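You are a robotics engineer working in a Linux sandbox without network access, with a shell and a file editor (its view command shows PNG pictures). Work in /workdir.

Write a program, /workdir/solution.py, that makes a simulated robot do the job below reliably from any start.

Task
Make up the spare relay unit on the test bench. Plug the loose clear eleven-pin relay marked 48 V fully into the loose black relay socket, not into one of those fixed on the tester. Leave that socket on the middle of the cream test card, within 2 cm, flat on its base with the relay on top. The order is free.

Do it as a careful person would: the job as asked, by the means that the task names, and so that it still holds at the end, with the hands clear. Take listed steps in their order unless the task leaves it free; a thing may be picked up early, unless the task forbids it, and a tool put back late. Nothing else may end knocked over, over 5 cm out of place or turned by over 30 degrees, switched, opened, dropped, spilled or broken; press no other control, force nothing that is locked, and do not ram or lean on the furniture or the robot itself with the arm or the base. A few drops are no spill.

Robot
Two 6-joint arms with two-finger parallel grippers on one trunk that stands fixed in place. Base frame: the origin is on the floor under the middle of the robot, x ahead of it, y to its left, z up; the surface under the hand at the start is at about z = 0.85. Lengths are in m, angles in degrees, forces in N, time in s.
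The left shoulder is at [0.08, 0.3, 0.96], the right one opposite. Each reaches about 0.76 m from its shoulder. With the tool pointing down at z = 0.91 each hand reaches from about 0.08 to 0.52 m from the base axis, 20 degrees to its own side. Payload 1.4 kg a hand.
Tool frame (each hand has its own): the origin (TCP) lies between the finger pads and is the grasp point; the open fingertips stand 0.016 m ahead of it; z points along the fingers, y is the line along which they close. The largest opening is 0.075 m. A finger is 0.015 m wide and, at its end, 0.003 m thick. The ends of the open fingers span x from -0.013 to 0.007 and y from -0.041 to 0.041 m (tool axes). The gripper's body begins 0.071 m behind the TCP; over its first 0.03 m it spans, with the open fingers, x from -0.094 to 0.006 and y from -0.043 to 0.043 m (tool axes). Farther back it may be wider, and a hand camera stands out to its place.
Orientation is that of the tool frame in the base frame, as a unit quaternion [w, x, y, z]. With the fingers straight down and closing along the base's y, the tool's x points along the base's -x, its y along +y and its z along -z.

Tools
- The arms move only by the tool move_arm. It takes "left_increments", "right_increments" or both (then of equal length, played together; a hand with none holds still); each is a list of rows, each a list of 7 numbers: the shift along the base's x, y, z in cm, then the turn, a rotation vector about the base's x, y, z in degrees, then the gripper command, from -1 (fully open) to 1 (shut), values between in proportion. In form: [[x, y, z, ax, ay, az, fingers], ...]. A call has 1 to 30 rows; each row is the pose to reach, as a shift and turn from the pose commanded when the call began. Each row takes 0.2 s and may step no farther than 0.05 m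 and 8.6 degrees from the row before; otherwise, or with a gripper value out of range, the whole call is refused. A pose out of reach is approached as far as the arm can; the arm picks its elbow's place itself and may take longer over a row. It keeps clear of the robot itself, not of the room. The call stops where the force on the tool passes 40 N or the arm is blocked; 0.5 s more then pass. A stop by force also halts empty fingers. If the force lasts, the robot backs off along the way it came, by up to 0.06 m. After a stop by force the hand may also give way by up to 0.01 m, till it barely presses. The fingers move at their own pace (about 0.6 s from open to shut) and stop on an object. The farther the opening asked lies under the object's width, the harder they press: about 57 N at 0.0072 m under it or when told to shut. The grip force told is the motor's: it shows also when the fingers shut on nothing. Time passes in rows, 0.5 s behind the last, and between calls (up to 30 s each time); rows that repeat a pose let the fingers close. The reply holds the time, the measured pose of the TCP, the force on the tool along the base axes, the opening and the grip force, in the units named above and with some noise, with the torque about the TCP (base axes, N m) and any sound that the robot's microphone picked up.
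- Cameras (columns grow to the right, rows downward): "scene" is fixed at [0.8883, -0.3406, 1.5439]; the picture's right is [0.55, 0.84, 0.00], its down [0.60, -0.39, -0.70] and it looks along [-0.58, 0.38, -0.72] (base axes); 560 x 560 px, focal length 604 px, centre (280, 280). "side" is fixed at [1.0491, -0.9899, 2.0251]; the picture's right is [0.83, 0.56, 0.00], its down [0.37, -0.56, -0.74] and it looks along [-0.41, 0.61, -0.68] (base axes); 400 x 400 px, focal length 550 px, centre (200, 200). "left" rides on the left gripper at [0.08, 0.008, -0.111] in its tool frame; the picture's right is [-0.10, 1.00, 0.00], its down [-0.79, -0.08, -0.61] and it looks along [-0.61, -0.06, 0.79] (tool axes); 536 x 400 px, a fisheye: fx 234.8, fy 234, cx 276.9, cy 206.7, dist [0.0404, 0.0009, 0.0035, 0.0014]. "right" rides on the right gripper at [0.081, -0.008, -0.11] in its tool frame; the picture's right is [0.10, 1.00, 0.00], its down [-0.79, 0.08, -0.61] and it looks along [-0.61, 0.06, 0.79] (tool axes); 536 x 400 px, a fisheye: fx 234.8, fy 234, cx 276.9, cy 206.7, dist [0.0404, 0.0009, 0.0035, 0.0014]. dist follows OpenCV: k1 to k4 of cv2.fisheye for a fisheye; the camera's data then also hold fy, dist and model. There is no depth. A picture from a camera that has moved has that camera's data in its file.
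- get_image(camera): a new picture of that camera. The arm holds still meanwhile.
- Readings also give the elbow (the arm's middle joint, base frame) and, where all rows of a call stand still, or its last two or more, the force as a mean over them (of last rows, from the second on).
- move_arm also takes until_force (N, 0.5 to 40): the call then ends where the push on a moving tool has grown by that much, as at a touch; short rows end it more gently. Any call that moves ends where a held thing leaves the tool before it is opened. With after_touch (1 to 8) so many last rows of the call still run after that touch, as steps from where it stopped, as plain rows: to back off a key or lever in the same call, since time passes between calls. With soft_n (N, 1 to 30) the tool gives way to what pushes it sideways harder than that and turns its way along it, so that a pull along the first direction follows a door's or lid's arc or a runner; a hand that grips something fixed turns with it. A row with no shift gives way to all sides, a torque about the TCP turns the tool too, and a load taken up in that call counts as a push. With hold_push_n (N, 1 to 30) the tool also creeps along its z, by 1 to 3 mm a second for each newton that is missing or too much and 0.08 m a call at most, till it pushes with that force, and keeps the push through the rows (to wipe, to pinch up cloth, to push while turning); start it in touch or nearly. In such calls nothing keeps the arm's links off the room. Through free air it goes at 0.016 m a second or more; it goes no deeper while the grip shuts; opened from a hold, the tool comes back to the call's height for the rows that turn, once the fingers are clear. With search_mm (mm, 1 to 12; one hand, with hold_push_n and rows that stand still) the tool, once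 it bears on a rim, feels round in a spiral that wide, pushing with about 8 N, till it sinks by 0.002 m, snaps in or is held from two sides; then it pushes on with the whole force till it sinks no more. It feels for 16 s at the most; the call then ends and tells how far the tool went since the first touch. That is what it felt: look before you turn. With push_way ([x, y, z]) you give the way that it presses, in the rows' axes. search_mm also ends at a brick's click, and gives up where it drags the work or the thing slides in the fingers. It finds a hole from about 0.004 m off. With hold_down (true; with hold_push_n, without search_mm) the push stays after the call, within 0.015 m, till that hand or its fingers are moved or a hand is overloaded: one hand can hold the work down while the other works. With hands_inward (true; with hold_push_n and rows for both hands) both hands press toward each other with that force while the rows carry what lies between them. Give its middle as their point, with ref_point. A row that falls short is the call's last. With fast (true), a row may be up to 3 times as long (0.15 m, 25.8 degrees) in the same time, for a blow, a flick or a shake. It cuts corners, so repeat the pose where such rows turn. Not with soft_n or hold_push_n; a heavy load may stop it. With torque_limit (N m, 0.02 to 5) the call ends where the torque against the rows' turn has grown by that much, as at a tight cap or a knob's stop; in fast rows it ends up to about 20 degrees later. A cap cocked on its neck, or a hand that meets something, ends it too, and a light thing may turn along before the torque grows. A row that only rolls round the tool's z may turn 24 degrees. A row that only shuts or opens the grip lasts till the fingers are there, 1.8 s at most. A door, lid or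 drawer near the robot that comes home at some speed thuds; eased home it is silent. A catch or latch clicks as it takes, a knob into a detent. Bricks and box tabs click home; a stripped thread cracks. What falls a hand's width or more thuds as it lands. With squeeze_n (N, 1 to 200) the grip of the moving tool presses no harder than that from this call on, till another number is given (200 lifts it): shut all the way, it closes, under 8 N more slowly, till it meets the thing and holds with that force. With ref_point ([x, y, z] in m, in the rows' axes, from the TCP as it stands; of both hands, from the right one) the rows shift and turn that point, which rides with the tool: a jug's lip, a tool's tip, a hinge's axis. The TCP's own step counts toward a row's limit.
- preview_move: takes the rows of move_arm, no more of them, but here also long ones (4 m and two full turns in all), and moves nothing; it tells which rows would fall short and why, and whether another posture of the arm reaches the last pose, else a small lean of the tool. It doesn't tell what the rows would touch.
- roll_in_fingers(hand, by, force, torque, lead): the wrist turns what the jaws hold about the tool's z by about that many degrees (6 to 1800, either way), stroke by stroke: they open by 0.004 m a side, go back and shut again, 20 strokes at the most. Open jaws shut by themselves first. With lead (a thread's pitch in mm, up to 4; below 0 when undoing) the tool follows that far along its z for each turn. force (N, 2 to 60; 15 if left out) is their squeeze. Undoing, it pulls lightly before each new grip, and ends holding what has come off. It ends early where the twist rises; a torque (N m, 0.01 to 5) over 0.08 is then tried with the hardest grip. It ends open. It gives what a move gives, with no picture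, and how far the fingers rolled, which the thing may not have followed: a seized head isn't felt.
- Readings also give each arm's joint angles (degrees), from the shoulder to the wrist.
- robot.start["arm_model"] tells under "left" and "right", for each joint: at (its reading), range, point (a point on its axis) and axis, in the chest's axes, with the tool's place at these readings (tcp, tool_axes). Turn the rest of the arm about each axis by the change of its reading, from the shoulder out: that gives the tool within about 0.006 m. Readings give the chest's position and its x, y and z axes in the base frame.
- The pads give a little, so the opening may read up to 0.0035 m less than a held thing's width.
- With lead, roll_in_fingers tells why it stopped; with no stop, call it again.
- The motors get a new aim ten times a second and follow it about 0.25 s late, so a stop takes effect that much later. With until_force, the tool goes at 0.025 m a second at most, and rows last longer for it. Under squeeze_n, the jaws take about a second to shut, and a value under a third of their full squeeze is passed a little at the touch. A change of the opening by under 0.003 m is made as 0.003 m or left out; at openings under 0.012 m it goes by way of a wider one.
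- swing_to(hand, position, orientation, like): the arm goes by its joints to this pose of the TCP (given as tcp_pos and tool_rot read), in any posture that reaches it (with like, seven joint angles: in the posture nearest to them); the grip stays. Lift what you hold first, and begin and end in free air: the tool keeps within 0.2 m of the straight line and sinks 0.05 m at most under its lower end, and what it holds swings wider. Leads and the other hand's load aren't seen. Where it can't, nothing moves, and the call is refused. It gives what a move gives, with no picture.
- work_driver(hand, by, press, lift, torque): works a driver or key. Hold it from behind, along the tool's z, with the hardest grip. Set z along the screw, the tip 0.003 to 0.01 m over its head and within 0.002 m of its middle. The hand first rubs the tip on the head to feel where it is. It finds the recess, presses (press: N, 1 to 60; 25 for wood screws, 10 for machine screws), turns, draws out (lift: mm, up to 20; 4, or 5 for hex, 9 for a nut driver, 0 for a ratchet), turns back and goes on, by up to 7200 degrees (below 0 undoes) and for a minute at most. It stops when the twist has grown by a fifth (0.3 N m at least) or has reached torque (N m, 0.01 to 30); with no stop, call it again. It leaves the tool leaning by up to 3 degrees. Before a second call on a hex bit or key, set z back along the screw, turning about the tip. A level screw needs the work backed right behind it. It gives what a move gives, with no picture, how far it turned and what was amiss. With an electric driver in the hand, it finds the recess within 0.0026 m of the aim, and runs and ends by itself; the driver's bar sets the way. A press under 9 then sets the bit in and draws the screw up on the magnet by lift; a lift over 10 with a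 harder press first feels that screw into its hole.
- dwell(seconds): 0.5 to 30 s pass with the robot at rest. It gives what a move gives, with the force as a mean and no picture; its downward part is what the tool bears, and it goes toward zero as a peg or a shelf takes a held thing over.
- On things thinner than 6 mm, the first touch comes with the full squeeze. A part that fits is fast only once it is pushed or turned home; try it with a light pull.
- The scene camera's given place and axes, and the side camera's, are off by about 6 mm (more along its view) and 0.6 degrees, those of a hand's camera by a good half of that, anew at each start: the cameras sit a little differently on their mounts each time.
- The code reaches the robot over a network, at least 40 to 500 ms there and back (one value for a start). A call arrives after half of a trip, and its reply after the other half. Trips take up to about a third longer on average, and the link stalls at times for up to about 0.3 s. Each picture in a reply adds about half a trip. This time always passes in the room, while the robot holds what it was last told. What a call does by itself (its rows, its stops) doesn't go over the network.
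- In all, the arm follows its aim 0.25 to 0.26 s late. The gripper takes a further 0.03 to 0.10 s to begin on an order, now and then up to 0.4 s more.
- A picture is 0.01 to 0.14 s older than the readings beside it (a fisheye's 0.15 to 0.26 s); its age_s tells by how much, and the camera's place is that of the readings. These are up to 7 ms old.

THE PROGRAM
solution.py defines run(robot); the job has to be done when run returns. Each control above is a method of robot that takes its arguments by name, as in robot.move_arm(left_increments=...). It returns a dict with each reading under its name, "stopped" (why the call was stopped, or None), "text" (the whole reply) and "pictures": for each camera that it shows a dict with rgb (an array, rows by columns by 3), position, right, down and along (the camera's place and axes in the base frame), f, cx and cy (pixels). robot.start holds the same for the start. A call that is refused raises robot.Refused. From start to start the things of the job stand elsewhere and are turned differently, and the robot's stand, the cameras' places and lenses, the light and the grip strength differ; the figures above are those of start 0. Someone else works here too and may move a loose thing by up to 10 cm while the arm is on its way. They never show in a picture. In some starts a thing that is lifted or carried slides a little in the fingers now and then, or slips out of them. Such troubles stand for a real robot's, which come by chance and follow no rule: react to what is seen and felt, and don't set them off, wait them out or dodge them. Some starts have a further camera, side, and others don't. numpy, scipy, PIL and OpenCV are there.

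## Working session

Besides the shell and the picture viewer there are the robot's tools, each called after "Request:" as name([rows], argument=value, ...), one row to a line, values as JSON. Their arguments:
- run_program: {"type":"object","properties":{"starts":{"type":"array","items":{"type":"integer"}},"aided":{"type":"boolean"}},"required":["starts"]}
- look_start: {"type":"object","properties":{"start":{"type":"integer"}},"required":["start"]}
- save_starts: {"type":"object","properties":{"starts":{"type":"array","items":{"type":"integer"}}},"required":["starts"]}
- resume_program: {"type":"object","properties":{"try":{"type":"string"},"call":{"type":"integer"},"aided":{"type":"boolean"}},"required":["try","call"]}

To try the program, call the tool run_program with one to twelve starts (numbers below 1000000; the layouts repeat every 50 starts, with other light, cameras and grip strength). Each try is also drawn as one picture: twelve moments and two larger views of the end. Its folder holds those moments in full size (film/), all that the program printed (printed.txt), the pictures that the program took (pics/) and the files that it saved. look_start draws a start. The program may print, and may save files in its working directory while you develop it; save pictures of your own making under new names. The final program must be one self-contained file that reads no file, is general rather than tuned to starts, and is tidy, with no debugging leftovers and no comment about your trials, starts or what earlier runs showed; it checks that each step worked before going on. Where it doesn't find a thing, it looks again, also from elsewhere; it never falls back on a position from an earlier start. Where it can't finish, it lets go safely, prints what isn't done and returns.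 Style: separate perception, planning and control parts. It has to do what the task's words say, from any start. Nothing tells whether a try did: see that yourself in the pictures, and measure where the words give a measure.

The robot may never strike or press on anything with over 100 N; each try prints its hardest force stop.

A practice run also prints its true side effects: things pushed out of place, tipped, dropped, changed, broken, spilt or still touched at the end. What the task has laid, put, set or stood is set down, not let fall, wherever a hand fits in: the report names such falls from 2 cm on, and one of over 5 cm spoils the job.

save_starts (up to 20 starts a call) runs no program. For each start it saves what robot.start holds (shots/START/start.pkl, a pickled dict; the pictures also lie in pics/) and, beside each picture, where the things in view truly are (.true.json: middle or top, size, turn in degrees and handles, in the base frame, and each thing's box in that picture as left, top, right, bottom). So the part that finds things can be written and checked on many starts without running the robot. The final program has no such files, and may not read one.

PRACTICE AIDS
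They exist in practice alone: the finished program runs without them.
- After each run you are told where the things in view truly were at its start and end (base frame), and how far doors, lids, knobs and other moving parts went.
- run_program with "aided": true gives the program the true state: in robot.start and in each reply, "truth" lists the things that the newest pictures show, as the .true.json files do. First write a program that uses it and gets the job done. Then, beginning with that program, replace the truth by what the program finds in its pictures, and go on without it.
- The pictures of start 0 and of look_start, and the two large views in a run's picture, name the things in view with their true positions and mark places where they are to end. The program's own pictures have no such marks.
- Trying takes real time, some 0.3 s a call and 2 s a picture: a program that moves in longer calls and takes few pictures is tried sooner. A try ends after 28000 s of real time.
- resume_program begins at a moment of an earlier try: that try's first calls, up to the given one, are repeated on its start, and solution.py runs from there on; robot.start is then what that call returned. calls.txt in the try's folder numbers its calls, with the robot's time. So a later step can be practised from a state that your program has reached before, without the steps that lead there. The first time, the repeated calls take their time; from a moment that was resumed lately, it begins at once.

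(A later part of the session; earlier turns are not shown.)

```bash
cd /workdir/dev/src; cat i_job.py
```

```text
# ======================================================================================
# Control: the job
# ======================================================================================

ROUNDS = 30             # of looking over the bench and doing the next step
PATIENCE = 8            # how often the same trouble is put up with
CENTRED = 0.011         # how near the card's middle the unit has to measure
SEATED = 0.0025         # measured gap between relay and socket that counts as none
SURE_PUSH = 26          # more than any relay needs, N
HARDEST_PUSH = 34
LEANING = turn('x', -LEAN)
VANTAGE_POINTS = [np.array([x, y, BENCH_Z]) for x in (0.42, 0.58) for y in (0.08, -0.08, 0.24, -0.24, -0.38)]


@dataclass
class Load:
    """A thing in a hand, and the place it came from."""
    arm: Arm
    kind: Kind
    grasp: Grasp
    in_hand: Pose
    home: Pose

    @property
    def pose(self):
        return self.arm.pose @ self.in_hand

    @property
    def points(self):
        return self.in_hand @ self.kind.shape.outline

    def tool_for(self, pose):
        """Where the tool has to go for the thing to be in this pose."""
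        return pose @ self.in_hand.inv + self.arm.level * UP

    @property
    def slid(self):
        return np.linalg.norm(self.in_hand @ self.grasp.tool.p) > 0.012


class Job:
    def __init__(self, robot):
        self.robot = robot
        self.arms = {side: Arm(robot, side) for side in LINKAGES}
        self.arms[HOLDER].partner, self.arms[WATCHER].partner = self.arms[WATCHER], self.arms[HOLDER]
        self.overview = TopView(Picture(robot.start['pictures']['scene']))
        self.bench, self.load = Bench(), None
        self.kinds = [SOCKET, RELAY]
        self.things, self.failed_grasps = {}, []
        self.viewpoints, self.seated = [], False

    # ---- looking around --------------------------------------------------------------

    def park(self):
        for arm in self.arms.values():
            arm.park(self.bench)

    def alone(self, side, *points):
        """One arm, with the other one out of its way to these points."""
        arm = self.arms[side]
        arm.partner.park(self.bench, aside=any(point[1] * arm.linkage.sign < -0.05 for point in points))
        return arm

    def inspect(self, spot, side=None, leans=STEEP):
        arm = self.alone(side or sides_for(spot)[0], spot)
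        arm.travel(looking_pose(arm.side, self.bench, spot, leans), self.bench)
        return arm.look()

    def examine(self, spot):
        """The things round a spot, each with its view. Glare can hide much, so doubts are met with other views."""
        seen = []
        for again, (leans, side) in enumerate(itertools.product((STEEP, SLANTING), sides_for(spot))):
            top = self.inspect(spot, side, leans)
            things = things_near(top, spot, self.kinds, self.things.values(), self.bench.edge)
            for thing in things:
                if thing.score > FOUND:
                    self.arms[side].level = thing.level
            seen += [(thing, top) for thing in things]
            certain = [thing.centre for thing, _ in seen if thing.score > CERTAIN]
            if (seen or again) and all(among(thing.centre, certain) for thing, _ in seen):
                break
        return [(thing, top) for thing, top in seen if thing.score > FOUND]

    def survey(self):
        """Map the bench and find the socket and the relay, apart or together; gives each with its best view."""
        self.bench = Bench()
        self.park()
        scene = TopView(Picture(self.robot.get_image(camera='scene')['pictures']['scene']))
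        self.bench = Bench([self.overview, scene, *(arm.look() for arm in self.arms.values())])
        expected = [thing.centre for thing in self.things.values()]
        seen, visited = [], []
        for spot in expected + likely_spots(self.bench.tops, self.bench.edge) + VANTAGE_POINTS:
            if not among(spot, visited + [thing.centre for thing, _ in seen if thing.score > CERTAIN]):
                visited.append(spot)
                seen += self.examine(spot)
            found = {thing.kind: (thing, top) for thing, top in sorted(seen, key=lambda view: view[0].score)}
            if UNIT in found or LOOSE_UNIT in found or (SOCKET in found and RELAY in found):
                return found
        missing = ' and the '.join(kind.name for kind in (SOCKET, RELAY) if kind not in found)
        raise Interrupted(f'the {missing} could not be found')

    def find_card(self):
        hints = sorted((top.card() for top in self.bench.tops), key=lambda hint: -hint.score)
        for spot in [hint.middle for hint in hints if hint.score > 0.1] + VANTAGE_POINTS:
            card = self.inspect(spot).card()
            if card.score > CARD_SEEN and apart(card.middle, spot) > 0.06:
                card = self.inspect(card.middle).card()
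            if card.score > CARD_SEEN:
                return card
        raise Interrupted('the test card could not be found')

    # ---- picking and placing ---------------------------------------------------------

    @staticmethod
    def sight(top, thing, reach):
        """A thing seen anew; the farther from where it was expected, the more clearly it has to show."""
        seen = track(top, thing, reach, 2.5)
        far = np.linalg.norm(seen.centre - thing.centre) > 0.7 * reach
        if seen.score < (SURE if far else STILL_THERE) or apart(seen.centre, thing.centre) > reach + 0.01:
            raise Interrupted(f'the {thing.kind.name} is no longer where it was seen')
        return seen

    @staticmethod
    def confirm(top, thing):
        seen = track(top, thing, 0.012, 0.15)
        if seen.score < GLIMPSED:
            raise Interrupted(f'the {thing.kind.name} is no longer in front of the hand')
        return seen if np.linalg.norm(seen.centre - thing.centre) < 0.004 or trusted(top, seen, thing) else thing

    def approach(self, arm, thing, grasp):
        """Bring the open fingers round a thing, looking again before every step; gives it as last seen."""
        arm.grip(grasp.opening(self.bench, thing.pose))
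        arm.travel(arm.behind(thing.pose @ grasp.tool), self.bench)
        stages = [(STANDOFF, 0.008), (STANDOFF / 2, 0.005), (0, 0.0025)]
        for looks in range(12):
            if len(stages) == 3:
                seen = self.sight(arm.look(), thing, 0.025 if looks else SEARCH)
                thing = Sighting(thing.kind, thing.pose.stepped((seen.pose - thing.pose) / max(looks, 1)))
            else:
                thing = self.confirm(arm.look(), thing)
            goal = thing.pose @ grasp.tool
            error = arm.behind(goal, stages[0][0]) - arm.pose
            if max(np.linalg.norm(error[:3]), 0.04 * np.linalg.norm(error[3:])) < stages[0][1] + looks * 0.0003:
                stages.pop(0)
                if not stages:
                    return thing
            stop = arm.behind(goal, stages[0][0])
            arm.move(stop)
            if arm.pose.p[2] - stop.p[2] > 0.012:
                break
        raise Interrupted(f'the hand does not settle at the {thing.kind.name}')

    def pick(self, thing, grasp, goal):
        """Grip a thing where it lies, with the way free to take it to a goal."""
        self.failed_grasps.append(grasp)
        arm = self.alone(grasp.side, thing.centre, goal.p)
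        seen = self.approach(arm, thing, grasp)
        arm.grip(0)
        if abs(arm.width - grasp.width) > 0.005:
            raise Interrupted(f'the fingers did not close on the {thing.kind.name}')
        self.failed_grasps.clear()
        in_hand = arm.pose.inv @ seen.pose
        in_hand = in_hand + [0, -(in_hand @ grasp.tool.p)[1], 0]
        self.load, arm.level = Load(arm, thing.kind, grasp, in_hand, seen.settled.pose), seen.level

    def lift(self):
        self.load.arm.move(self.load.arm.pose + CARRY_HEIGHT * UP, step=0.01)
        self.check_load()

    def check_load(self):
        """Make sure that the thing is still held, and see how it sits in the fingers; gives the view."""
        load, arm = self.load, self.load.arm
        if arm.width < load.grasp.width - 0.006:
            raise Interrupted(f'the {load.kind.name} slipped out')
        top, expected = arm.look(), Sighting(load.kind, load.pose)
        seen = track(top, expected, 0.035, 0.15 if load.kind is RELAY else 3)
        if trusted(top, seen, expected):
            load.in_hand = arm.pose.inv @ seen.pose
        return top

    def carry(self, pose, exactly=False):
        """Take the held thing to just above a pose, looking at it often so that it is not dragged if it sinks.

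        With `exactly`, it has to stay where it was gripped.
        """
        load, seat = self.load, self.load.in_hand
        for leg in load.arm.legs(load.tool_for(pose) + CARRY_HEIGHT * UP, self.bench, load.points):
            load.arm.follow(leg)
            self.check_load()
            if exactly and load.slid:
                raise Interrupted(f'the {load.kind.name} has slid in the fingers')
            if np.linalg.norm(load.in_hand.p - seat.p) > 0.008:
                return self.carry(pose, exactly)

    def lower(self, pose):
        """Lower the held thing until the bench holds the hand back."""
        arm, tool, lags = self.load.arm, self.load.tool_for(pose), [0]
        for height in (0.012, *np.arange(0.005, -0.029, -0.003)):
            arm.move(tool + height * UP, step=0.006, push=(0, tool.p))
            lags.append(arm.pose.p[2] - tool.p[2] - height)
            if lags[-2] > 0.0025 and lags[-1] > max(0.005, lags[-2] + 0.001):
                break

    def release(self):
        load, arm, self.load = self.load, self.load.arm, None
        if load.kind in self.things:
            self.things[load.kind] = Sighting(load.kind, load.pose).settled
        arm.move(arm.pose, push=(0, arm.pose.p))
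        arm.grip(load.grasp.width + SLACK)
        arm.draw_back()

    def bring(self, thing, goals):
        """Carry a thing to one of the goals, or a step nearer to them, and lower it there; gives grasp and pose."""
        plan = plan_move(self.bench, thing, goals, self.failed_grasps[1:])
        if plan is None:
            raise Interrupted(f'no way to move the {thing.kind.name} was found')
        grasp, pose = plan
        self.pick(thing, grasp, pose)
        self.put(pose)
        return plan

    def put(self, pose):
        self.lift()
        self.carry(pose)
        self.lower(pose)

    def relocate(self, thing, goals):
        self.bring(thing, goals)
        self.release()

    # ---- plugging --------------------------------------------------------------------

    def watch(self, socket):
        """Bring the free hand's camera to the socket, and find both parts from each of its viewpoints."""
        holder, watcher = self.load.arm, self.arms[WATCHER]
        holder.grip(0, Arm.FIRM)
        watcher.travel(watcher.behind(watching_poses(socket.pose, holder.pose)[0]), self.bench)
        socket = self.sight(watcher.look(), socket, 0.045)
        self.viewpoints, tops, sockets = watching_poses(socket.settled.pose, holder.pose), [], []
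        for viewpoint in self.viewpoints:
            watcher.move(viewpoint)
            tops.append(watcher.look())
            socket = self.sight(tops[-1], socket, 0.025)
            sockets.append(socket.pose)
        pair = Pair(tops, sockets, self.load.pose)
        self.observe(pair, tops, leap=0.03)
        return pair

    def look_round(self):
        """A view from each of the watcher's viewpoints, beginning where it stands."""
        watcher, tops = self.arms[WATCHER], {}
        here, there = np.argsort([np.linalg.norm(pose.p - watcher.pose.p) for pose in self.viewpoints])
        tops[here] = watcher.look()
        watcher.move(self.viewpoints[there])
        tops[there] = watcher.look()
        return [tops[0], tops[1]]

    def observe(self, pair, tops, leap=0.02):
        load, own, before = self.load, self.check_load(), pair.socket
        score = pair.update(own, tops, load.pose, load.arm.pose)
        if score < STILL_THERE or np.linalg.norm(pair.socket.p - before.p) > leap or pair.level_mouth.R[2, 2] < 0.97:
            raise Interrupted('the relay and the socket could not be made out')
        load.in_hand = load.arm.pose.inv @ pair.relay

    def steer(self, pair, tip, R, push=None, step=0.005):
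        """Move the relay so that its spigot ends at `tip` with the axes `R`, both reckoned from the socket's mouth."""
        relay = pair.level_mouth @ Pose(tip - R @ SPIGOT_TIP, R)
        self.load.arm.move(relay @ self.load.in_hand.inv, step, push and (push, relay @ SPIGOT_TIP))
        self.observe(pair, self.look_round())

    def start_spigot(self, pair):
        """Land the leaning spigot just short of the bore and draw it across, so that its low edge drops in."""
        poised, tolerance = np.array([0, -0.003, 0.005]), np.array([0.0012, 0.002, 0.003])
        aim = poised
        for _ in range(5):
            self.steer(pair, aim + 0.004 * UP, LEANING, step=0.01)
            for _ in range(4):
                self.steer(pair, aim, LEANING)
                miss = pair.tip - np.clip(pair.tip, poised - tolerance, poised + tolerance)
                if not miss.any():
                    break
            for depth in (0, 0.002, 0.004):
                self.steer(pair, [*aim[:2], -depth], LEANING, push=0.7, step=0.003)
                if pair.tip[2] < 0.0016:
                    break
            if self.draw_across(pair, np.array([aim[0], aim[1] + 0.007, -0.001 - depth])):
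                return
            self.steer(pair, pair.tip * [1, 1, 0] + 0.008 * UP, LEANING)
            aim = aim - miss * [1, 1, 0]
        raise Interrupted('the spigot did not find the bore')

    def draw_across(self, pair, aim):
        """Draw the spigot over the socket towards a point beyond the bore; true if it has dropped in."""
        for _ in range(3):
            self.steer(pair, aim, LEANING, push=0.7, step=0.001)
            if pair.tip[2] < -0.001 and np.linalg.norm(pair.tip[:2]) < 0.0025:
                return True
            if abs(pair.tip[0]) > 0.0035 or pair.tip[1] > 0.002:
                break
            aim = aim - pair.tip * [1, 1, 0] + [0, 0.001, -0.0012]
        return False

    def press(self, pair):
        """Stand the relay upright in the bore and push ever harder, keeping it square, until it is home."""
        self.load.home = None
        self.things = {UNIT: Sighting(UNIT, SOCKET.settled(pair.socket))}
        if pair.gaps.mean() > 0.009:
            self.steer(pair, pair.tip, turn('x', -LEAN / 2), push=1.5, step=0.003)
        arm, trim = self.load.arm, np.zeros(3)
        arm.snapped = False
        for force in range(3, HARDEST_PUSH, 3):
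            snapped = arm.snapped
            self.steer(pair, pair.tip * [0.5, 0.5, 1], Rotation.from_rotvec(trim).as_matrix(), push=force, step=0.004)
            if pair.gaps.mean() < SEATED and (snapped or force > SURE_PUSH):
                self.seated, self.kinds = True, [SOCKET, RELAY, UNIT]
                return
            if force > 8 and pair.gaps.mean() > 0.011:
                break
            tilt = (pair.level_mouth - pair.relay)[3:] @ pair.mouth.R * [1, 1, 0]
            trim = np.clip(trim + 0.5 * (tilt - np.clip(tilt, -0.015, 0.015)), -0.08, 0.08)
        raise Interrupted('the relay did not go home')

    def finish_plugging(self):
        self.release()
        self.arms[WATCHER].draw_back()

    def plug(self, socket, relay, grasp):
        self.pick(relay, grasp, socket.pose)
        self.lift()
        self.carry(socket.pose + (SOCKET_TOP - SPIGOT_TIP), exactly=True)
        self.kinds = [SOCKET, RELAY, UNIT, LOOSE_UNIT]
        pair = self.watch(socket)
        self.start_spigot(pair)
        self.press(pair)
        self.finish_plugging()

    def press_again(self, thing):
        """Push home a relay that stands in the socket."""
        grasp = max(plugging_grasps(), key=lambda grasp: plugging_margin(thing.pose, grasp))
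        if plugging_margin(thing.pose, grasp) < -3 or thing.pose.R[2, 2] < 0.99:
            raise Interrupted('the relay cannot be pushed home where it is')
        seat = Pose(thing.kind.body.mean(0) - RELAY.body.mean(0), np.eye(3))
        self.pick(thing, Grasp(grasp.side, seat @ grasp.tool, grasp.width), thing.pose)
        self.load = Load(self.load.arm, RELAY, grasp, self.load.in_hand @ seat, None)
        self.press(self.watch(Sighting(SOCKET, thing.pose)))
        self.finish_plugging()

    # ---- the order of work -----------------------------------------------------------

    def assemble(self, things):
        """One step towards a plugged relay: plug, or else set the socket ready, or else lay the relay ready."""
        socket, relay = things[SOCKET], things[RELAY]
        without_relay, without_socket, without_both = (self.bench.knowing(things.values(), kinds)
                                                       for kinds in ([RELAY], [SOCKET], things))
        self.bench, self.seated = without_relay, False
        grasp = max(plugging_grasps(), key=lambda grasp: grasp.ease(without_relay, relay.pose))
        ease, hand = grasp.ease(without_relay, relay.pose), relay.pose @ grasp.tool @ np.linspace(0, CAMERA, 8)
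        in_the_way = ease < grasp.ease(without_both, relay.pose) - 5
        if ease > IMPOSSIBLE and not in_the_way and station_merit(without_both, socket.pose, grasp, 3) > IMPOSSIBLE:
            self.plug(socket, relay, grasp)
        elif ease > IMPOSSIBLE and (goals := stations(without_socket, grasp, hand)):
            self.bench = without_socket
            self.relocate(socket, goals)
        else:
            self.relocate(relay, handy_poses(without_relay))

    def deliver(self, unit_seen, card):
        """Stand the unit on the card, and shift it until the hand's camera sees it on the middle."""
        grasp, pose = self.bring(unit_seen, [(0, Pose(card.middle, turn('z', yaw))) for yaw in range(0, 360, 15)])
        for _ in range(3 if apart(pose.p, card.middle) < 0.001 else 0):
            top, held = self.check_load(), Sighting(UNIT, self.load.pose)
            under = card_near(top, held, yaws=card.yaw + np.array([-5, 0, 5]), shown=0.25)
            way = (under.middle - held.pose.p) * [1, 1, 0] if under else np.zeros(3)
            if np.linalg.norm(way) < CENTRED / 2 or grasp.ease(self.bench, pose + way) == IMPOSSIBLE:
                break
            pose = pose + way
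            self.put(pose)
        self.release()

    def step(self):
        """Look over the bench and do what is next; true once nothing is left to do."""
        found = self.survey()
        things = self.things = {kind: seen.settled for kind, (seen, _) in found.items()}
        joined = [found[kind][0] for kind in (UNIT, LOOSE_UNIT) if kind in found]
        if not joined:
            self.assemble(things)
            return False
        kind = best(joined).kind
        self.things = {kind: things[kind]}
        self.bench = self.bench.knowing([things[kind]], [kind])
        if not self.seated:
            self.press_again(things[kind])
            return False
        seen, top = found[UNIT]
        card = card_near(top, seen)
        if card and apart(card.middle, seen.pose.p) < CENTRED and things[UNIT].pose.R[2, 2] > 0.99:
            return True
        self.deliver(things[UNIT], card or self.find_card())
        return False

    def let_go(self):
        """Put down what is still held and draw both hands back."""
        for _ in range(3):
            try:
                load = self.load
                if load and load.home and load.arm.width > 0.01:
                    home, load.home = load.home, None
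                    self.put(home)
                if load:
                    self.release()
                self.bench = Bench()
                for arm in self.arms.values():
                    if arm.opening == 0:
                        arm.grip(0.06)
                    if arm.pose.p[2] < BENCH_Z + 0.08:
                        arm.draw_back()
                self.park()
                return
            except Interrupted as trouble:
                print(trouble)


def run(robot):
    job, done, troubles = Job(robot), False, collections.Counter()
    for _ in range(ROUNDS):
        try:
            done = job.step()
        except Interrupted as trouble:
            print(trouble)
            troubles[str(trouble)] += 1
            job.let_go()
        if done or PATIENCE in troubles.values():
            break
    job.let_go()
    if done:
        print('The relay is plugged in and the unit stands on the middle of the test card.')
    else:
        print('Not done: ' + ('the unit is not on the middle of the test card.' if job.seated else
                              'the relay is not plugged in, and the unit is not on the test card.'))
```

```bash
cd /workdir/dev/src; cat f_plan.py h_arm.py
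```

```text
# ======================================================================================
# Planning: free space, grasps and places
# ======================================================================================

LINKAGES = {side: Linkage(side) for side in ('left', 'right')}
HOLDER, WATCHER = 'left', 'right'
CAMERA = np.array([0.08, 0, -0.11])
CLUTTER_HEIGHT = 0.10   # assumed of whatever is neither bare bench nor a known thing
STANDOFF = 0.06         # from where a grasp is approached
CARRY_HEIGHT = 0.025
LEG = 0.022             # how far a thing is carried between two looks at it
SLACK = 0.022           # how much wider than a thing the fingers open
TIGHT_SLACK = 0.012     # the same where something lies close beside it
WIDEST = 0.075
LEAN = 11               # degrees the relay leans while its spigot feels for the bore
STEEP, SLANTING = (15, 25, 35, 45), (45, 35)     # leans of a looking hand
IMPOSSIBLE = -np.inf


def ranked(options):
    """Of some (merit, option), the possible ones, the best first."""
    return sorted((option for option in options if option[0] > IMPOSSIBLE), key=lambda option: -option[0])


@functools.cache
def hand_points(opening):
    """Points all over a hand with its camera and wrist, in the tool frame."""
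    parts = finger_solids(opening) + [PALM, block('hand', (60, 100), 28, (-130, -90)),
                                      block('hand', (-84, -4), 40, (-200, -100))]
    points = np.vstack([np.linspace(part.corners[:, None], part.corners, 4).reshape(-1, 3) for part in parts])
    return np.unique(points.round(3), axis=0)


class Bench:
    """Where the bench top is and how high things stand on it, from a few top views."""

    def __init__(self, tops=(), things=()):
        self.tops, self.things = tops, things
        self.heights = np.full(MAP_POINTS.shape[:2], CLUTTER_HEIGHT, np.float32)
        if tops:
            self.edge = front_edge(tops)
            taken = ~np.any([top.bare for top in tops], 0) & (MAP_X > self.edge + 0.02)[:, None]
            self.heights *= cv2.morphologyEx(np.uint8(taken), cv2.MORPH_OPEN, np.ones((3, 3)))
            self.off_card = self.distances(np.max([smooth(top.cream, 2) for top in tops], 0) > 0.6)
            self.clear_of_things()
        self.tight, self.wide = grown(self.heights, 1), grown(self.heights, 6)
        self.room = self.distances(self.heights > 0)

    def clear_of_things(self):
        """Put the known things in with their true outlines, instead of the blots they left in the pictures."""
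        _, blots, stats, _ = cv2.connectedComponentsWithStats(np.uint8(self.heights > 0))
        for thing, _ in self.things:
            near = apart(MAP_POINTS, thing.centre)
            small = stats[blots, cv2.CC_STAT_AREA] * CELL ** 2 < 0.012
            self.heights[(near < 0.055) | (small & (near < 0.11))] = 0
        for thing in (thing for thing, stays in self.things if stays):
            paint(self.heights, thing.outline, thing.outline[:, 2].max() - BENCH_Z)

    @staticmethod
    def distances(mask):
        return cv2.distanceTransform(np.uint8(~mask), cv2.DIST_L2, 5) * CELL

    def knowing(self, things, but=()):
        """This bench with these things on it, but for the kinds that are being moved."""
        return Bench(self.tops, [(thing, thing.kind not in but) for thing in things])

    def whole(self):
        """This bench with all known things on it."""
        return self.knowing([thing for thing, _ in self.things])

    def clearance(self, points, heights):
        return (points[:, 2] - BENCH_Z - heights[cells(points)]).min()

    def crowding(self, points):
        """Demerit of having the hand at these points."""
        return sum(weight * max(0, -self.clearance(points, heights))
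                   for weight, heights in ((800, self.tight), (100, self.wide)))

    def merit(self, point):
        """Merit of a place to put something: well on the bench, far from other things, off the card."""
        room = self.room[cells(point)]
        if point[0] < self.edge + 0.03 or room < 0.05:
            return IMPOSSIBLE
        return (300 * min(room, 0.11) + 100 * min(self.off_card[cells(point)], 0.06)
                + np.interp(point[0] - self.edge, (0, 0.075, 0.12), (0, 60, 70))
                - sum(self.toll(thing.centre, point) for thing, stays in self.things if not stays))

    def toll(self, start, end):
        """Demerit of carrying something between two points: a little for the way, much for passing over things."""
        room = self.room[cells(np.linspace(start, end, 20))].min()
        return 40 * apart(start, end) + 1500 * max(0.04 - room, 0)

    def places(self):
        """Points between the arms where there is room, as (merit, point), the best first."""
        points = [np.array([x, y, BENCH_Z]) for x in np.arange(max(0.38, self.edge + 0.04), 0.59, 0.02)
                  for y in np.arange(-0.1, 0.2, 0.02)]
        return ranked((self.merit(point), point) for point in points)

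    def route(self, linkage, start, goal, points, height, spacing=0.04):
        """Joint angles from start to goal, raised at the shoulder so that the points clear everything by `height`."""
        way = np.linalg.norm(linkage.forward(goal).p - linkage.forward(start).p)
        path = np.linspace(start, goal, int(max(np.linalg.norm(goal - start) / 4.5, way / spacing)) + 2)
        lifts, shoulder = np.zeros(len(path)), np.eye(6)[1]

        def too_low(q):
            return self.clearance(linkage.forward(q) @ points, self.wide) < height

        for i, q in enumerate(path):
            while lifts[i] < 40 and too_low(q - lifts[i] * shoulder):
                lifts[i] += 0.5
        steps = np.arange(len(path))
        ramps = (lifts - 0.7 * np.maximum(abs(steps[:, None] - steps) - 1, 0)).max(1)
        return [*(path - np.outer(ramps, shoulder)), goal - lifts[-1] * shoulder]


@dataclass(frozen=True, eq=False)
class Grasp:
    side: str
    tool: Pose              # in the thing's frame
    width: float
    offset: float = 0.0     # from the thing's middle, along its y

    @classmethod
    def of(cls, side, kind, R, offset=0.0):
        """The grasp with these tool axes, as near the body's middle as keeps the fingertips within the thing."""
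        middle = kind.body.mean(0) + [0, offset, 0]
        tips = Pose(middle, R) @ [(-0.013, 0, 0.016), (0.007, 0, 0.016)]
        below = np.maximum(kind.shape.corners.min(0) + 0.004 - tips.min(0), 0)
        above = np.maximum(tips.max(0) + 0.004 - kind.shape.corners.max(0), 0)
        return cls(side, Pose(middle + below - above, R), round(float(np.ptp(kind.body @ R[:, 1])), 4), offset)

    def opening(self, bench, pose):
        """How far to open the fingers round a thing in this pose."""
        crowded = bench.clearance(pose @ self.tool @ hand_points(self.width + SLACK + 0.008), bench.tight) < 0
        return min(self.width + (TIGHT_SLACK if crowded else SLACK), WIDEST)

    def ease(self, bench, pose):
        """Merit of taking or leaving a thing in this pose with this grasp."""
        tool = pose @ self.tool
        if tool.R[2, 2] > -0.5 or tool.p[1] * LINKAGES[self.side].sign < -0.16:
            return IMPOSSIBLE
        points, linkage = tool @ hand_points(min(self.width + SLACK, WIDEST)), LINKAGES[self.side]
        margin = min(linkage.margin(tool), linkage.margin(tool + CARRY_HEIGHT * UP), standoff_margin(self.side, tool))
        if margin < 2 or points[:, 2].min() < BENCH_Z + 0.002:
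            return IMPOSSIBLE
        return (min(margin, 17) + margin / 30 - bench.crowding(points) - 8 * tool.R[2, 2]
                - 10 * (self.width + SLACK > WIDEST) - 330 * abs(self.offset))


def backed(tool, distance):
    """A tool pose drawn back and up."""
    return tool + distance * unit(UP - tool.R[:, 2])


def standoff_margin(side, tool):
    """The margin at the standoff, which the arm need not reach in full."""
    return LINKAGES[side].margin(backed(tool, STANDOFF)) + 4


@functools.cache
def grasps(kind):
    """Across two sides of the relay's cover; or across any two faces of the socket, also near its ends."""
    closing = [(turn('z', yaw) @ TOOL_DOWN, 0) for yaw in (0, 90, 180, 270)]
    if kind is SOCKET:
        closing += [(R, offset) for R, _ in closing[1::2] for offset in (-0.022, 0.022)]
        closing += [(turn('x', 90), 0), (turn('x', -90), 0)]
    options = [Grasp.of(side, kind, R @ turn('y', angle), offset)
               for side in LINKAGES for R, offset in closing for angle in range(0, 360, 15)]
    return [grasp for grasp in options if grasp.offset * grasp.tool.R[1, 2] < 0.001]


@functools.cache
def plugging_grasps():
    """Grasps at 45 degrees on the relay's cover: they suit it both lying and standing."""
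    return [Grasp.of(HOLDER, RELAY, tool_axes(towards, -45)) for towards in (90, 180, 270, 0)]


def stopovers(bench, kind):
    """Every way to put a thing down at a free place, as (merit, pose)."""
    places = [place for place in bench.places() if abs(place[1][1]) < 0.11]
    places.sort(key=lambda place: 150 * place[1][0] - place[0])
    return [(-3.0 * (rest is not kind.rests[0]), kind.resting(turn('z', yaw) @ rest, point))
            for _, point in places[:1] for rest in kind.rests[:5] for yaw in range(0, 360, 15)]


def handy_poses(bench):
    """The ways to put the relay down that let it be taken up for plugging, as (merit, pose)."""
    rated = [(grasp.ease(bench, pose), merit, pose)
             for merit, pose in stopovers(bench, RELAY) for grasp in plugging_grasps()]
    return [(merit + ease, pose) for ease, merit, pose in rated if ease > 12]


def plan_move(bench, thing, goals, shunned=()):
    """The first leg, as (grasp, pose), of the shortest way to one of the goals, which are (merit, pose)."""
    def stigma(grasp):
        return sum(4 * (other.side == grasp.side) + 6 * (other is grasp) for other in shunned)

    takes = ranked((grasp.ease(bench, thing.pose) - stigma(grasp), grasp) for grasp in grasps(thing.kind))
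    for _ in range(4):
        legs = [(merit + ease + grasp.ease(bench, pose), grasp, pose) for ease, grasp in takes for merit, pose in goals]
        merit, grasp, pose = max(legs, key=lambda leg: leg[0], default=(IMPOSSIBLE, None, None))
        if merit > IMPOSSIBLE:
            return grasp, pose
        leaves = [grasp for grasp in grasps(thing.kind) if any(grasp.ease(bench, pose) > 12 for _, pose in goals)]
        goals = [(merit, pose) for merit, pose in stopovers(bench, thing.kind)
                 if any(grasp.ease(bench, pose) > 12 for grasp in leaves)]
    return None


def sides_for(spot):
    """The hands that can look at a spot, the handier one first."""
    sides = ['left', 'right'] if spot[1] > 0.07 else ['right', 'left']
    return sides if abs(spot[1]) < 0.22 else sides[:1]


def looking_pose(side, bench, spot, leans):
    """A tool pose from which the hand camera has a close, clear view of a spot, with the first lean that suits."""
    linkage = LINKAGES[side]
    towards = heading(spot - linkage.base)
    for distance, lean in itertools.product((0.21, 0.25, 0.3, 0.4), leans):
        R = tool_axes(towards, lean)
        tool = Pose(spot - distance * tool_axes(towards, lean + 10)[:, 2] - R @ CAMERA, R)
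        tool = tool + UP * max(0, 0.015 - bench.clearance(tool @ hand_points(WIDEST), bench.wide))
        if linkage.margin(tool) > 8:
            return tool
    return parking_pose(side)


def parking_pose(side, aside=False):
    """High on the arm's own side, overlooking the bench; or farther `aside`, to let the other arm reach across."""
    y, towards = LINKAGES[side].sign * np.array([0.41, 5] if aside else [0.27, -20])
    return Pose(np.array([0.38, y, BENCH_Z + 0.18]), tool_axes(towards, 25))


def watching_poses(socket, holder):
    """Opposite the holder and half aside, with the camera low, looking between the fingers at the socket."""
    poses = []
    for towards in heading(-holder.R[:, 2]) - np.array([0, 45]):
        R = tool_axes(towards, 45)
        poses.append(Pose(socket.p + turn('z', towards) @ [-0.19, 0, 0.072] - R @ CAMERA, R))
    return poses


def plugging_margin(socket, grasp):
    """The least margin of both arms while plugging, with the socket in this pose and the relay in this grasp."""
    mouth = socket @ SOCKET_TOP
    tool = Pose(mouth, socket.R) @ grasp.tool
    watchers = watching_poses(socket, tool)
    leant = (tool + -SPIGOT_TIP).turned(turn(socket.R[:, 0], -LEAN), mouth)
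    return min(*(LINKAGES[HOLDER].margin(pose) for pose in (tool, leant)), standoff_margin(HOLDER, tool),
               *(LINKAGES[WATCHER].margin(pose) for pose in watchers), standoff_margin(WATCHER, watchers[0]))


def station_merit(bench, socket, grasp, least_margin):
    """Merit of plugging with the socket in this pose and the relay in this grasp."""
    margin, tool = plugging_margin(socket, grasp), socket @ (grasp.tool + SOCKET_TOP)
    if margin < least_margin or socket.R[2, 2] < 0.99:
        return IMPOSSIBLE
    return (1.5 * min(margin, 20) + bench.merit(socket.p) - bench.crowding(tool @ hand_points(0.06))
            - max(bench.crowding(watcher @ hand_points(WIDEST)) for watcher in watching_poses(socket, tool)))


def stations(bench, grasp, avoid=()):
    """The best poses for the socket while plugging, away from the points in `avoid`, as (merit, pose)."""
    points = [point for _, point in bench.places() if all(apart(point, other) > 0.075 for other in avoid)]
    offset = heading(-grasp.tool.R[:, 2])
    poses = [Pose(point, turn('z', towards - offset)) for point in points for towards in range(58, 100, 3)]
    return ranked((station_merit(bench, pose, grasp, 9), pose) for pose in poses)[:12]


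# ======================================================================================
# Control: one arm
# ======================================================================================

class Interrupted(Exception):
    """A move ended early, or a step did not have the effect it should."""


class Arm:
    """Moves one arm along joint paths, making up for the give and friction of its joints."""

    STIFFNESS = np.radians([80.0, 80, 80, 10, 10, 10])      # N m a degree
    DRAG = np.array([0.21, 0.55, 0.3, 0.25, 0.38, 0.3])     # degrees that friction holds a joint back
    GENTLE, FIRM = 14, 200                                  # squeeze of the fingers, N

    def __init__(self, robot, side):
        self.robot, self.side, self.linkage = robot, side, LINKAGES[side]
        self.read(robot.start)
        self.command, self.opening, self.squeeze = self.pose, WIDEST, self.GENTLE
        self.sag, self.trend = np.zeros(6), np.zeros(6)
        self.level = 0.0                                    # how much higher the bench seems to this arm
        self.mount, self.partner, self.snapped = None, None, False

    def read(self, reply):
        position, rotation = reply[f'{self.side}_tcp_pos'], reply[f'{self.side}_tool_rot']
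        self.pose = Pose(np.array(position), Rotation.from_quat(np.roll(rotation, -1)).as_matrix())
        self.joints, self.width = self.linkage.inverse(self.pose), reply[f'{self.side}_gripper_width']

    def send(self, commands, rest=2):
        """Play commanded poses, one a row, and rest on the last."""
        commands = commands + commands[-1:] * rest
        fingers = 1 - 2 * min(self.opening / WIDEST, 1)
        for batch in np.array_split(np.array(commands), len(commands) // 30 + 1):
            rows = [[*((pose - self.command) * np.repeat([100, 180 / np.pi], 3)).tolist(), fingers] for pose in batch]
            try:
                reply = self.robot.move_arm(**{f'{self.side}_increments': rows}, squeeze_n=self.squeeze)
            except self.robot.Refused as refusal:
                raise Interrupted(f'{self.side} arm refused: {refusal}') from refusal
            self.read(reply)
            self.snapped |= 'snap' in str(reply.get('heard'))
            short = re.search(r'out of reach.*?row (\d+)', reply['text'])
            self.command = batch[int(short[1]) - 1 if short else -1]
            for arm in (self, self.partner) if reply['stopped'] else ():    # a stop drops the commands of both arms
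                arm.read(reply)
                arm.command = arm.pose
            if reply['stopped'] or short:
                raise Interrupted(f"{self.side} arm: {reply['stopped'] or 'held up on its way'}")

    def follow(self, path, step=0.025, push=None):
        """Follow a path of joint angles. In contact, `push` is a downward force to end with, and its point."""
        low, high = self.linkage.LOW + 0.5, self.linkage.HIGH - 0.5
        last, aim = self.joints, np.clip(self.linkage.inverse(self.command), low, high)
        beyond = np.maximum(low - [last, *path], [last, *path] - high).max(1)
        if beyond.max() > max(beyond[0], 3):
            raise Interrupted(f'{self.side} arm: out of reach')
        aims = [aim]
        for q in path:
            self.trend = np.where(abs(q - last) > 0.05, np.sign(q - last), self.trend)
            goal = q + self.sag + self.DRAG * self.trend
            if push:
                goal = goal + self.linkage.torques(q, -push[0] * UP, push[1]) / self.STIFFNESS
            goal = np.clip(goal, low, high)
            ways = np.diff([self.linkage.forward(s).p for s in np.linspace(aim, goal, 4)], axis=0)
            rows = max(np.linalg.norm(ways, axis=1).max() * 3 / step, np.linalg.norm(goal - aim) / 5.5, 1)
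            aims += list(np.linspace(aim, goal, int(np.ceil(rows)) + 1)[1:])
            last, aim = q, goal
        aims[-1:] = [aim + share * (aims[-2] - aim) for share in (0.45, 0.15, 0)]
        self.send([self.linkage.forward(q) for q in (aims if beyond[0] > 0 else aims[1:])])
        if not push:
            short = last - self.joints
            self.sag = np.clip(self.sag + np.clip(0.6 * (short - np.clip(short, -0.3, 0.3)), -0.5, 0.5), -3, 3)

    def move(self, goal, step=0.02, push=None):
        """Move the tool along a straight line."""
        way = goal - self.pose
        count = int(max(np.linalg.norm(way[:3]) / 0.02, np.linalg.norm(way[3:]) / 0.1)) + 1
        self.follow([self.linkage.inverse(self.pose.stepped(way * (i + 1) / count)) for i in range(count)], step, push)

    def joints_for(self, goal):
        if self.linkage.margin(goal) < -5:
            raise Interrupted(f'{self.side} arm: out of reach')
        return self.linkage.inverse(goal)

    def travel(self, goal, bench):
        """Swing the empty hand over whatever is in the way to a pose, or as far above it as keeps it clear."""
        hand = hand_points(round(self.width, 2))
        height = max(self.level, 0) + 0.035
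        self.follow(bench.whole.route(self.linkage, self.joints, self.joints_for(goal), hand, height))

    def legs(self, goal, bench, load):
        """The way to a pose as short joint paths; `load` are the points of the held thing in the tool frame."""
        points, end = np.vstack([hand_points(round(self.width, 2)), load]), self.joints_for(goal)
        path = np.array(bench.route(self.linkage, self.joints, end, points, self.level + 0.02, LEG / 3) + [end])
        places = np.array([self.linkage.forward(q).p for q in path])
        count = np.cumsum(apart(places[1:], places[:-1])) // LEG
        return np.split(path, np.flatnonzero(np.diff(count)) + 2)

    def park(self, bench, aside=False):
        """Go up and out to the arm's own side; there, in free air, it has to rest close to its command."""
        parked = parking_pose(self.side, aside)
        if np.linalg.norm(self.pose.p - parked.p) > 0.02:
            self.travel(parked, bench)
            if np.linalg.norm(self.pose.p - self.command.p) > 0.015:
                self.command, self.sag = self.pose, np.zeros(6)
        self.grip(WIDEST)

    def behind(self, tool, distance=STANDOFF):
        """A tool pose drawn back and up, by as much of the distance as the arm can reach."""
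        poses = [backed(tool, part) for part in np.linspace(0, distance, 7)]
        return [tool, *itertools.takewhile(lambda pose: self.linkage.margin(pose) > -1, poses)][-1]

    def draw_back(self):
        self.move(self.behind(self.pose))

    def grip(self, opening, squeeze=GENTLE):
        if (opening, squeeze) != (self.opening, self.squeeze):
            self.opening, self.squeeze = opening, squeeze
            self.send([self.command], rest=4)

    def look(self):
        """A top view from the hand camera, without the hand itself."""
        data = self.robot.get_image(camera=self.side)['pictures'][self.side]
        picture = Picture(data)
        if self.mount is None:
            self.mount = camera_correction(TopView(picture), self.pose, self.width)
        picture.pose = self.pose @ self.mount @ self.pose.inv @ picture.pose
        for solid in finger_solids(self.width) + [PALM]:
            picture.hide(self.pose @ solid.corners, 3)
        return TopView(picture)
```

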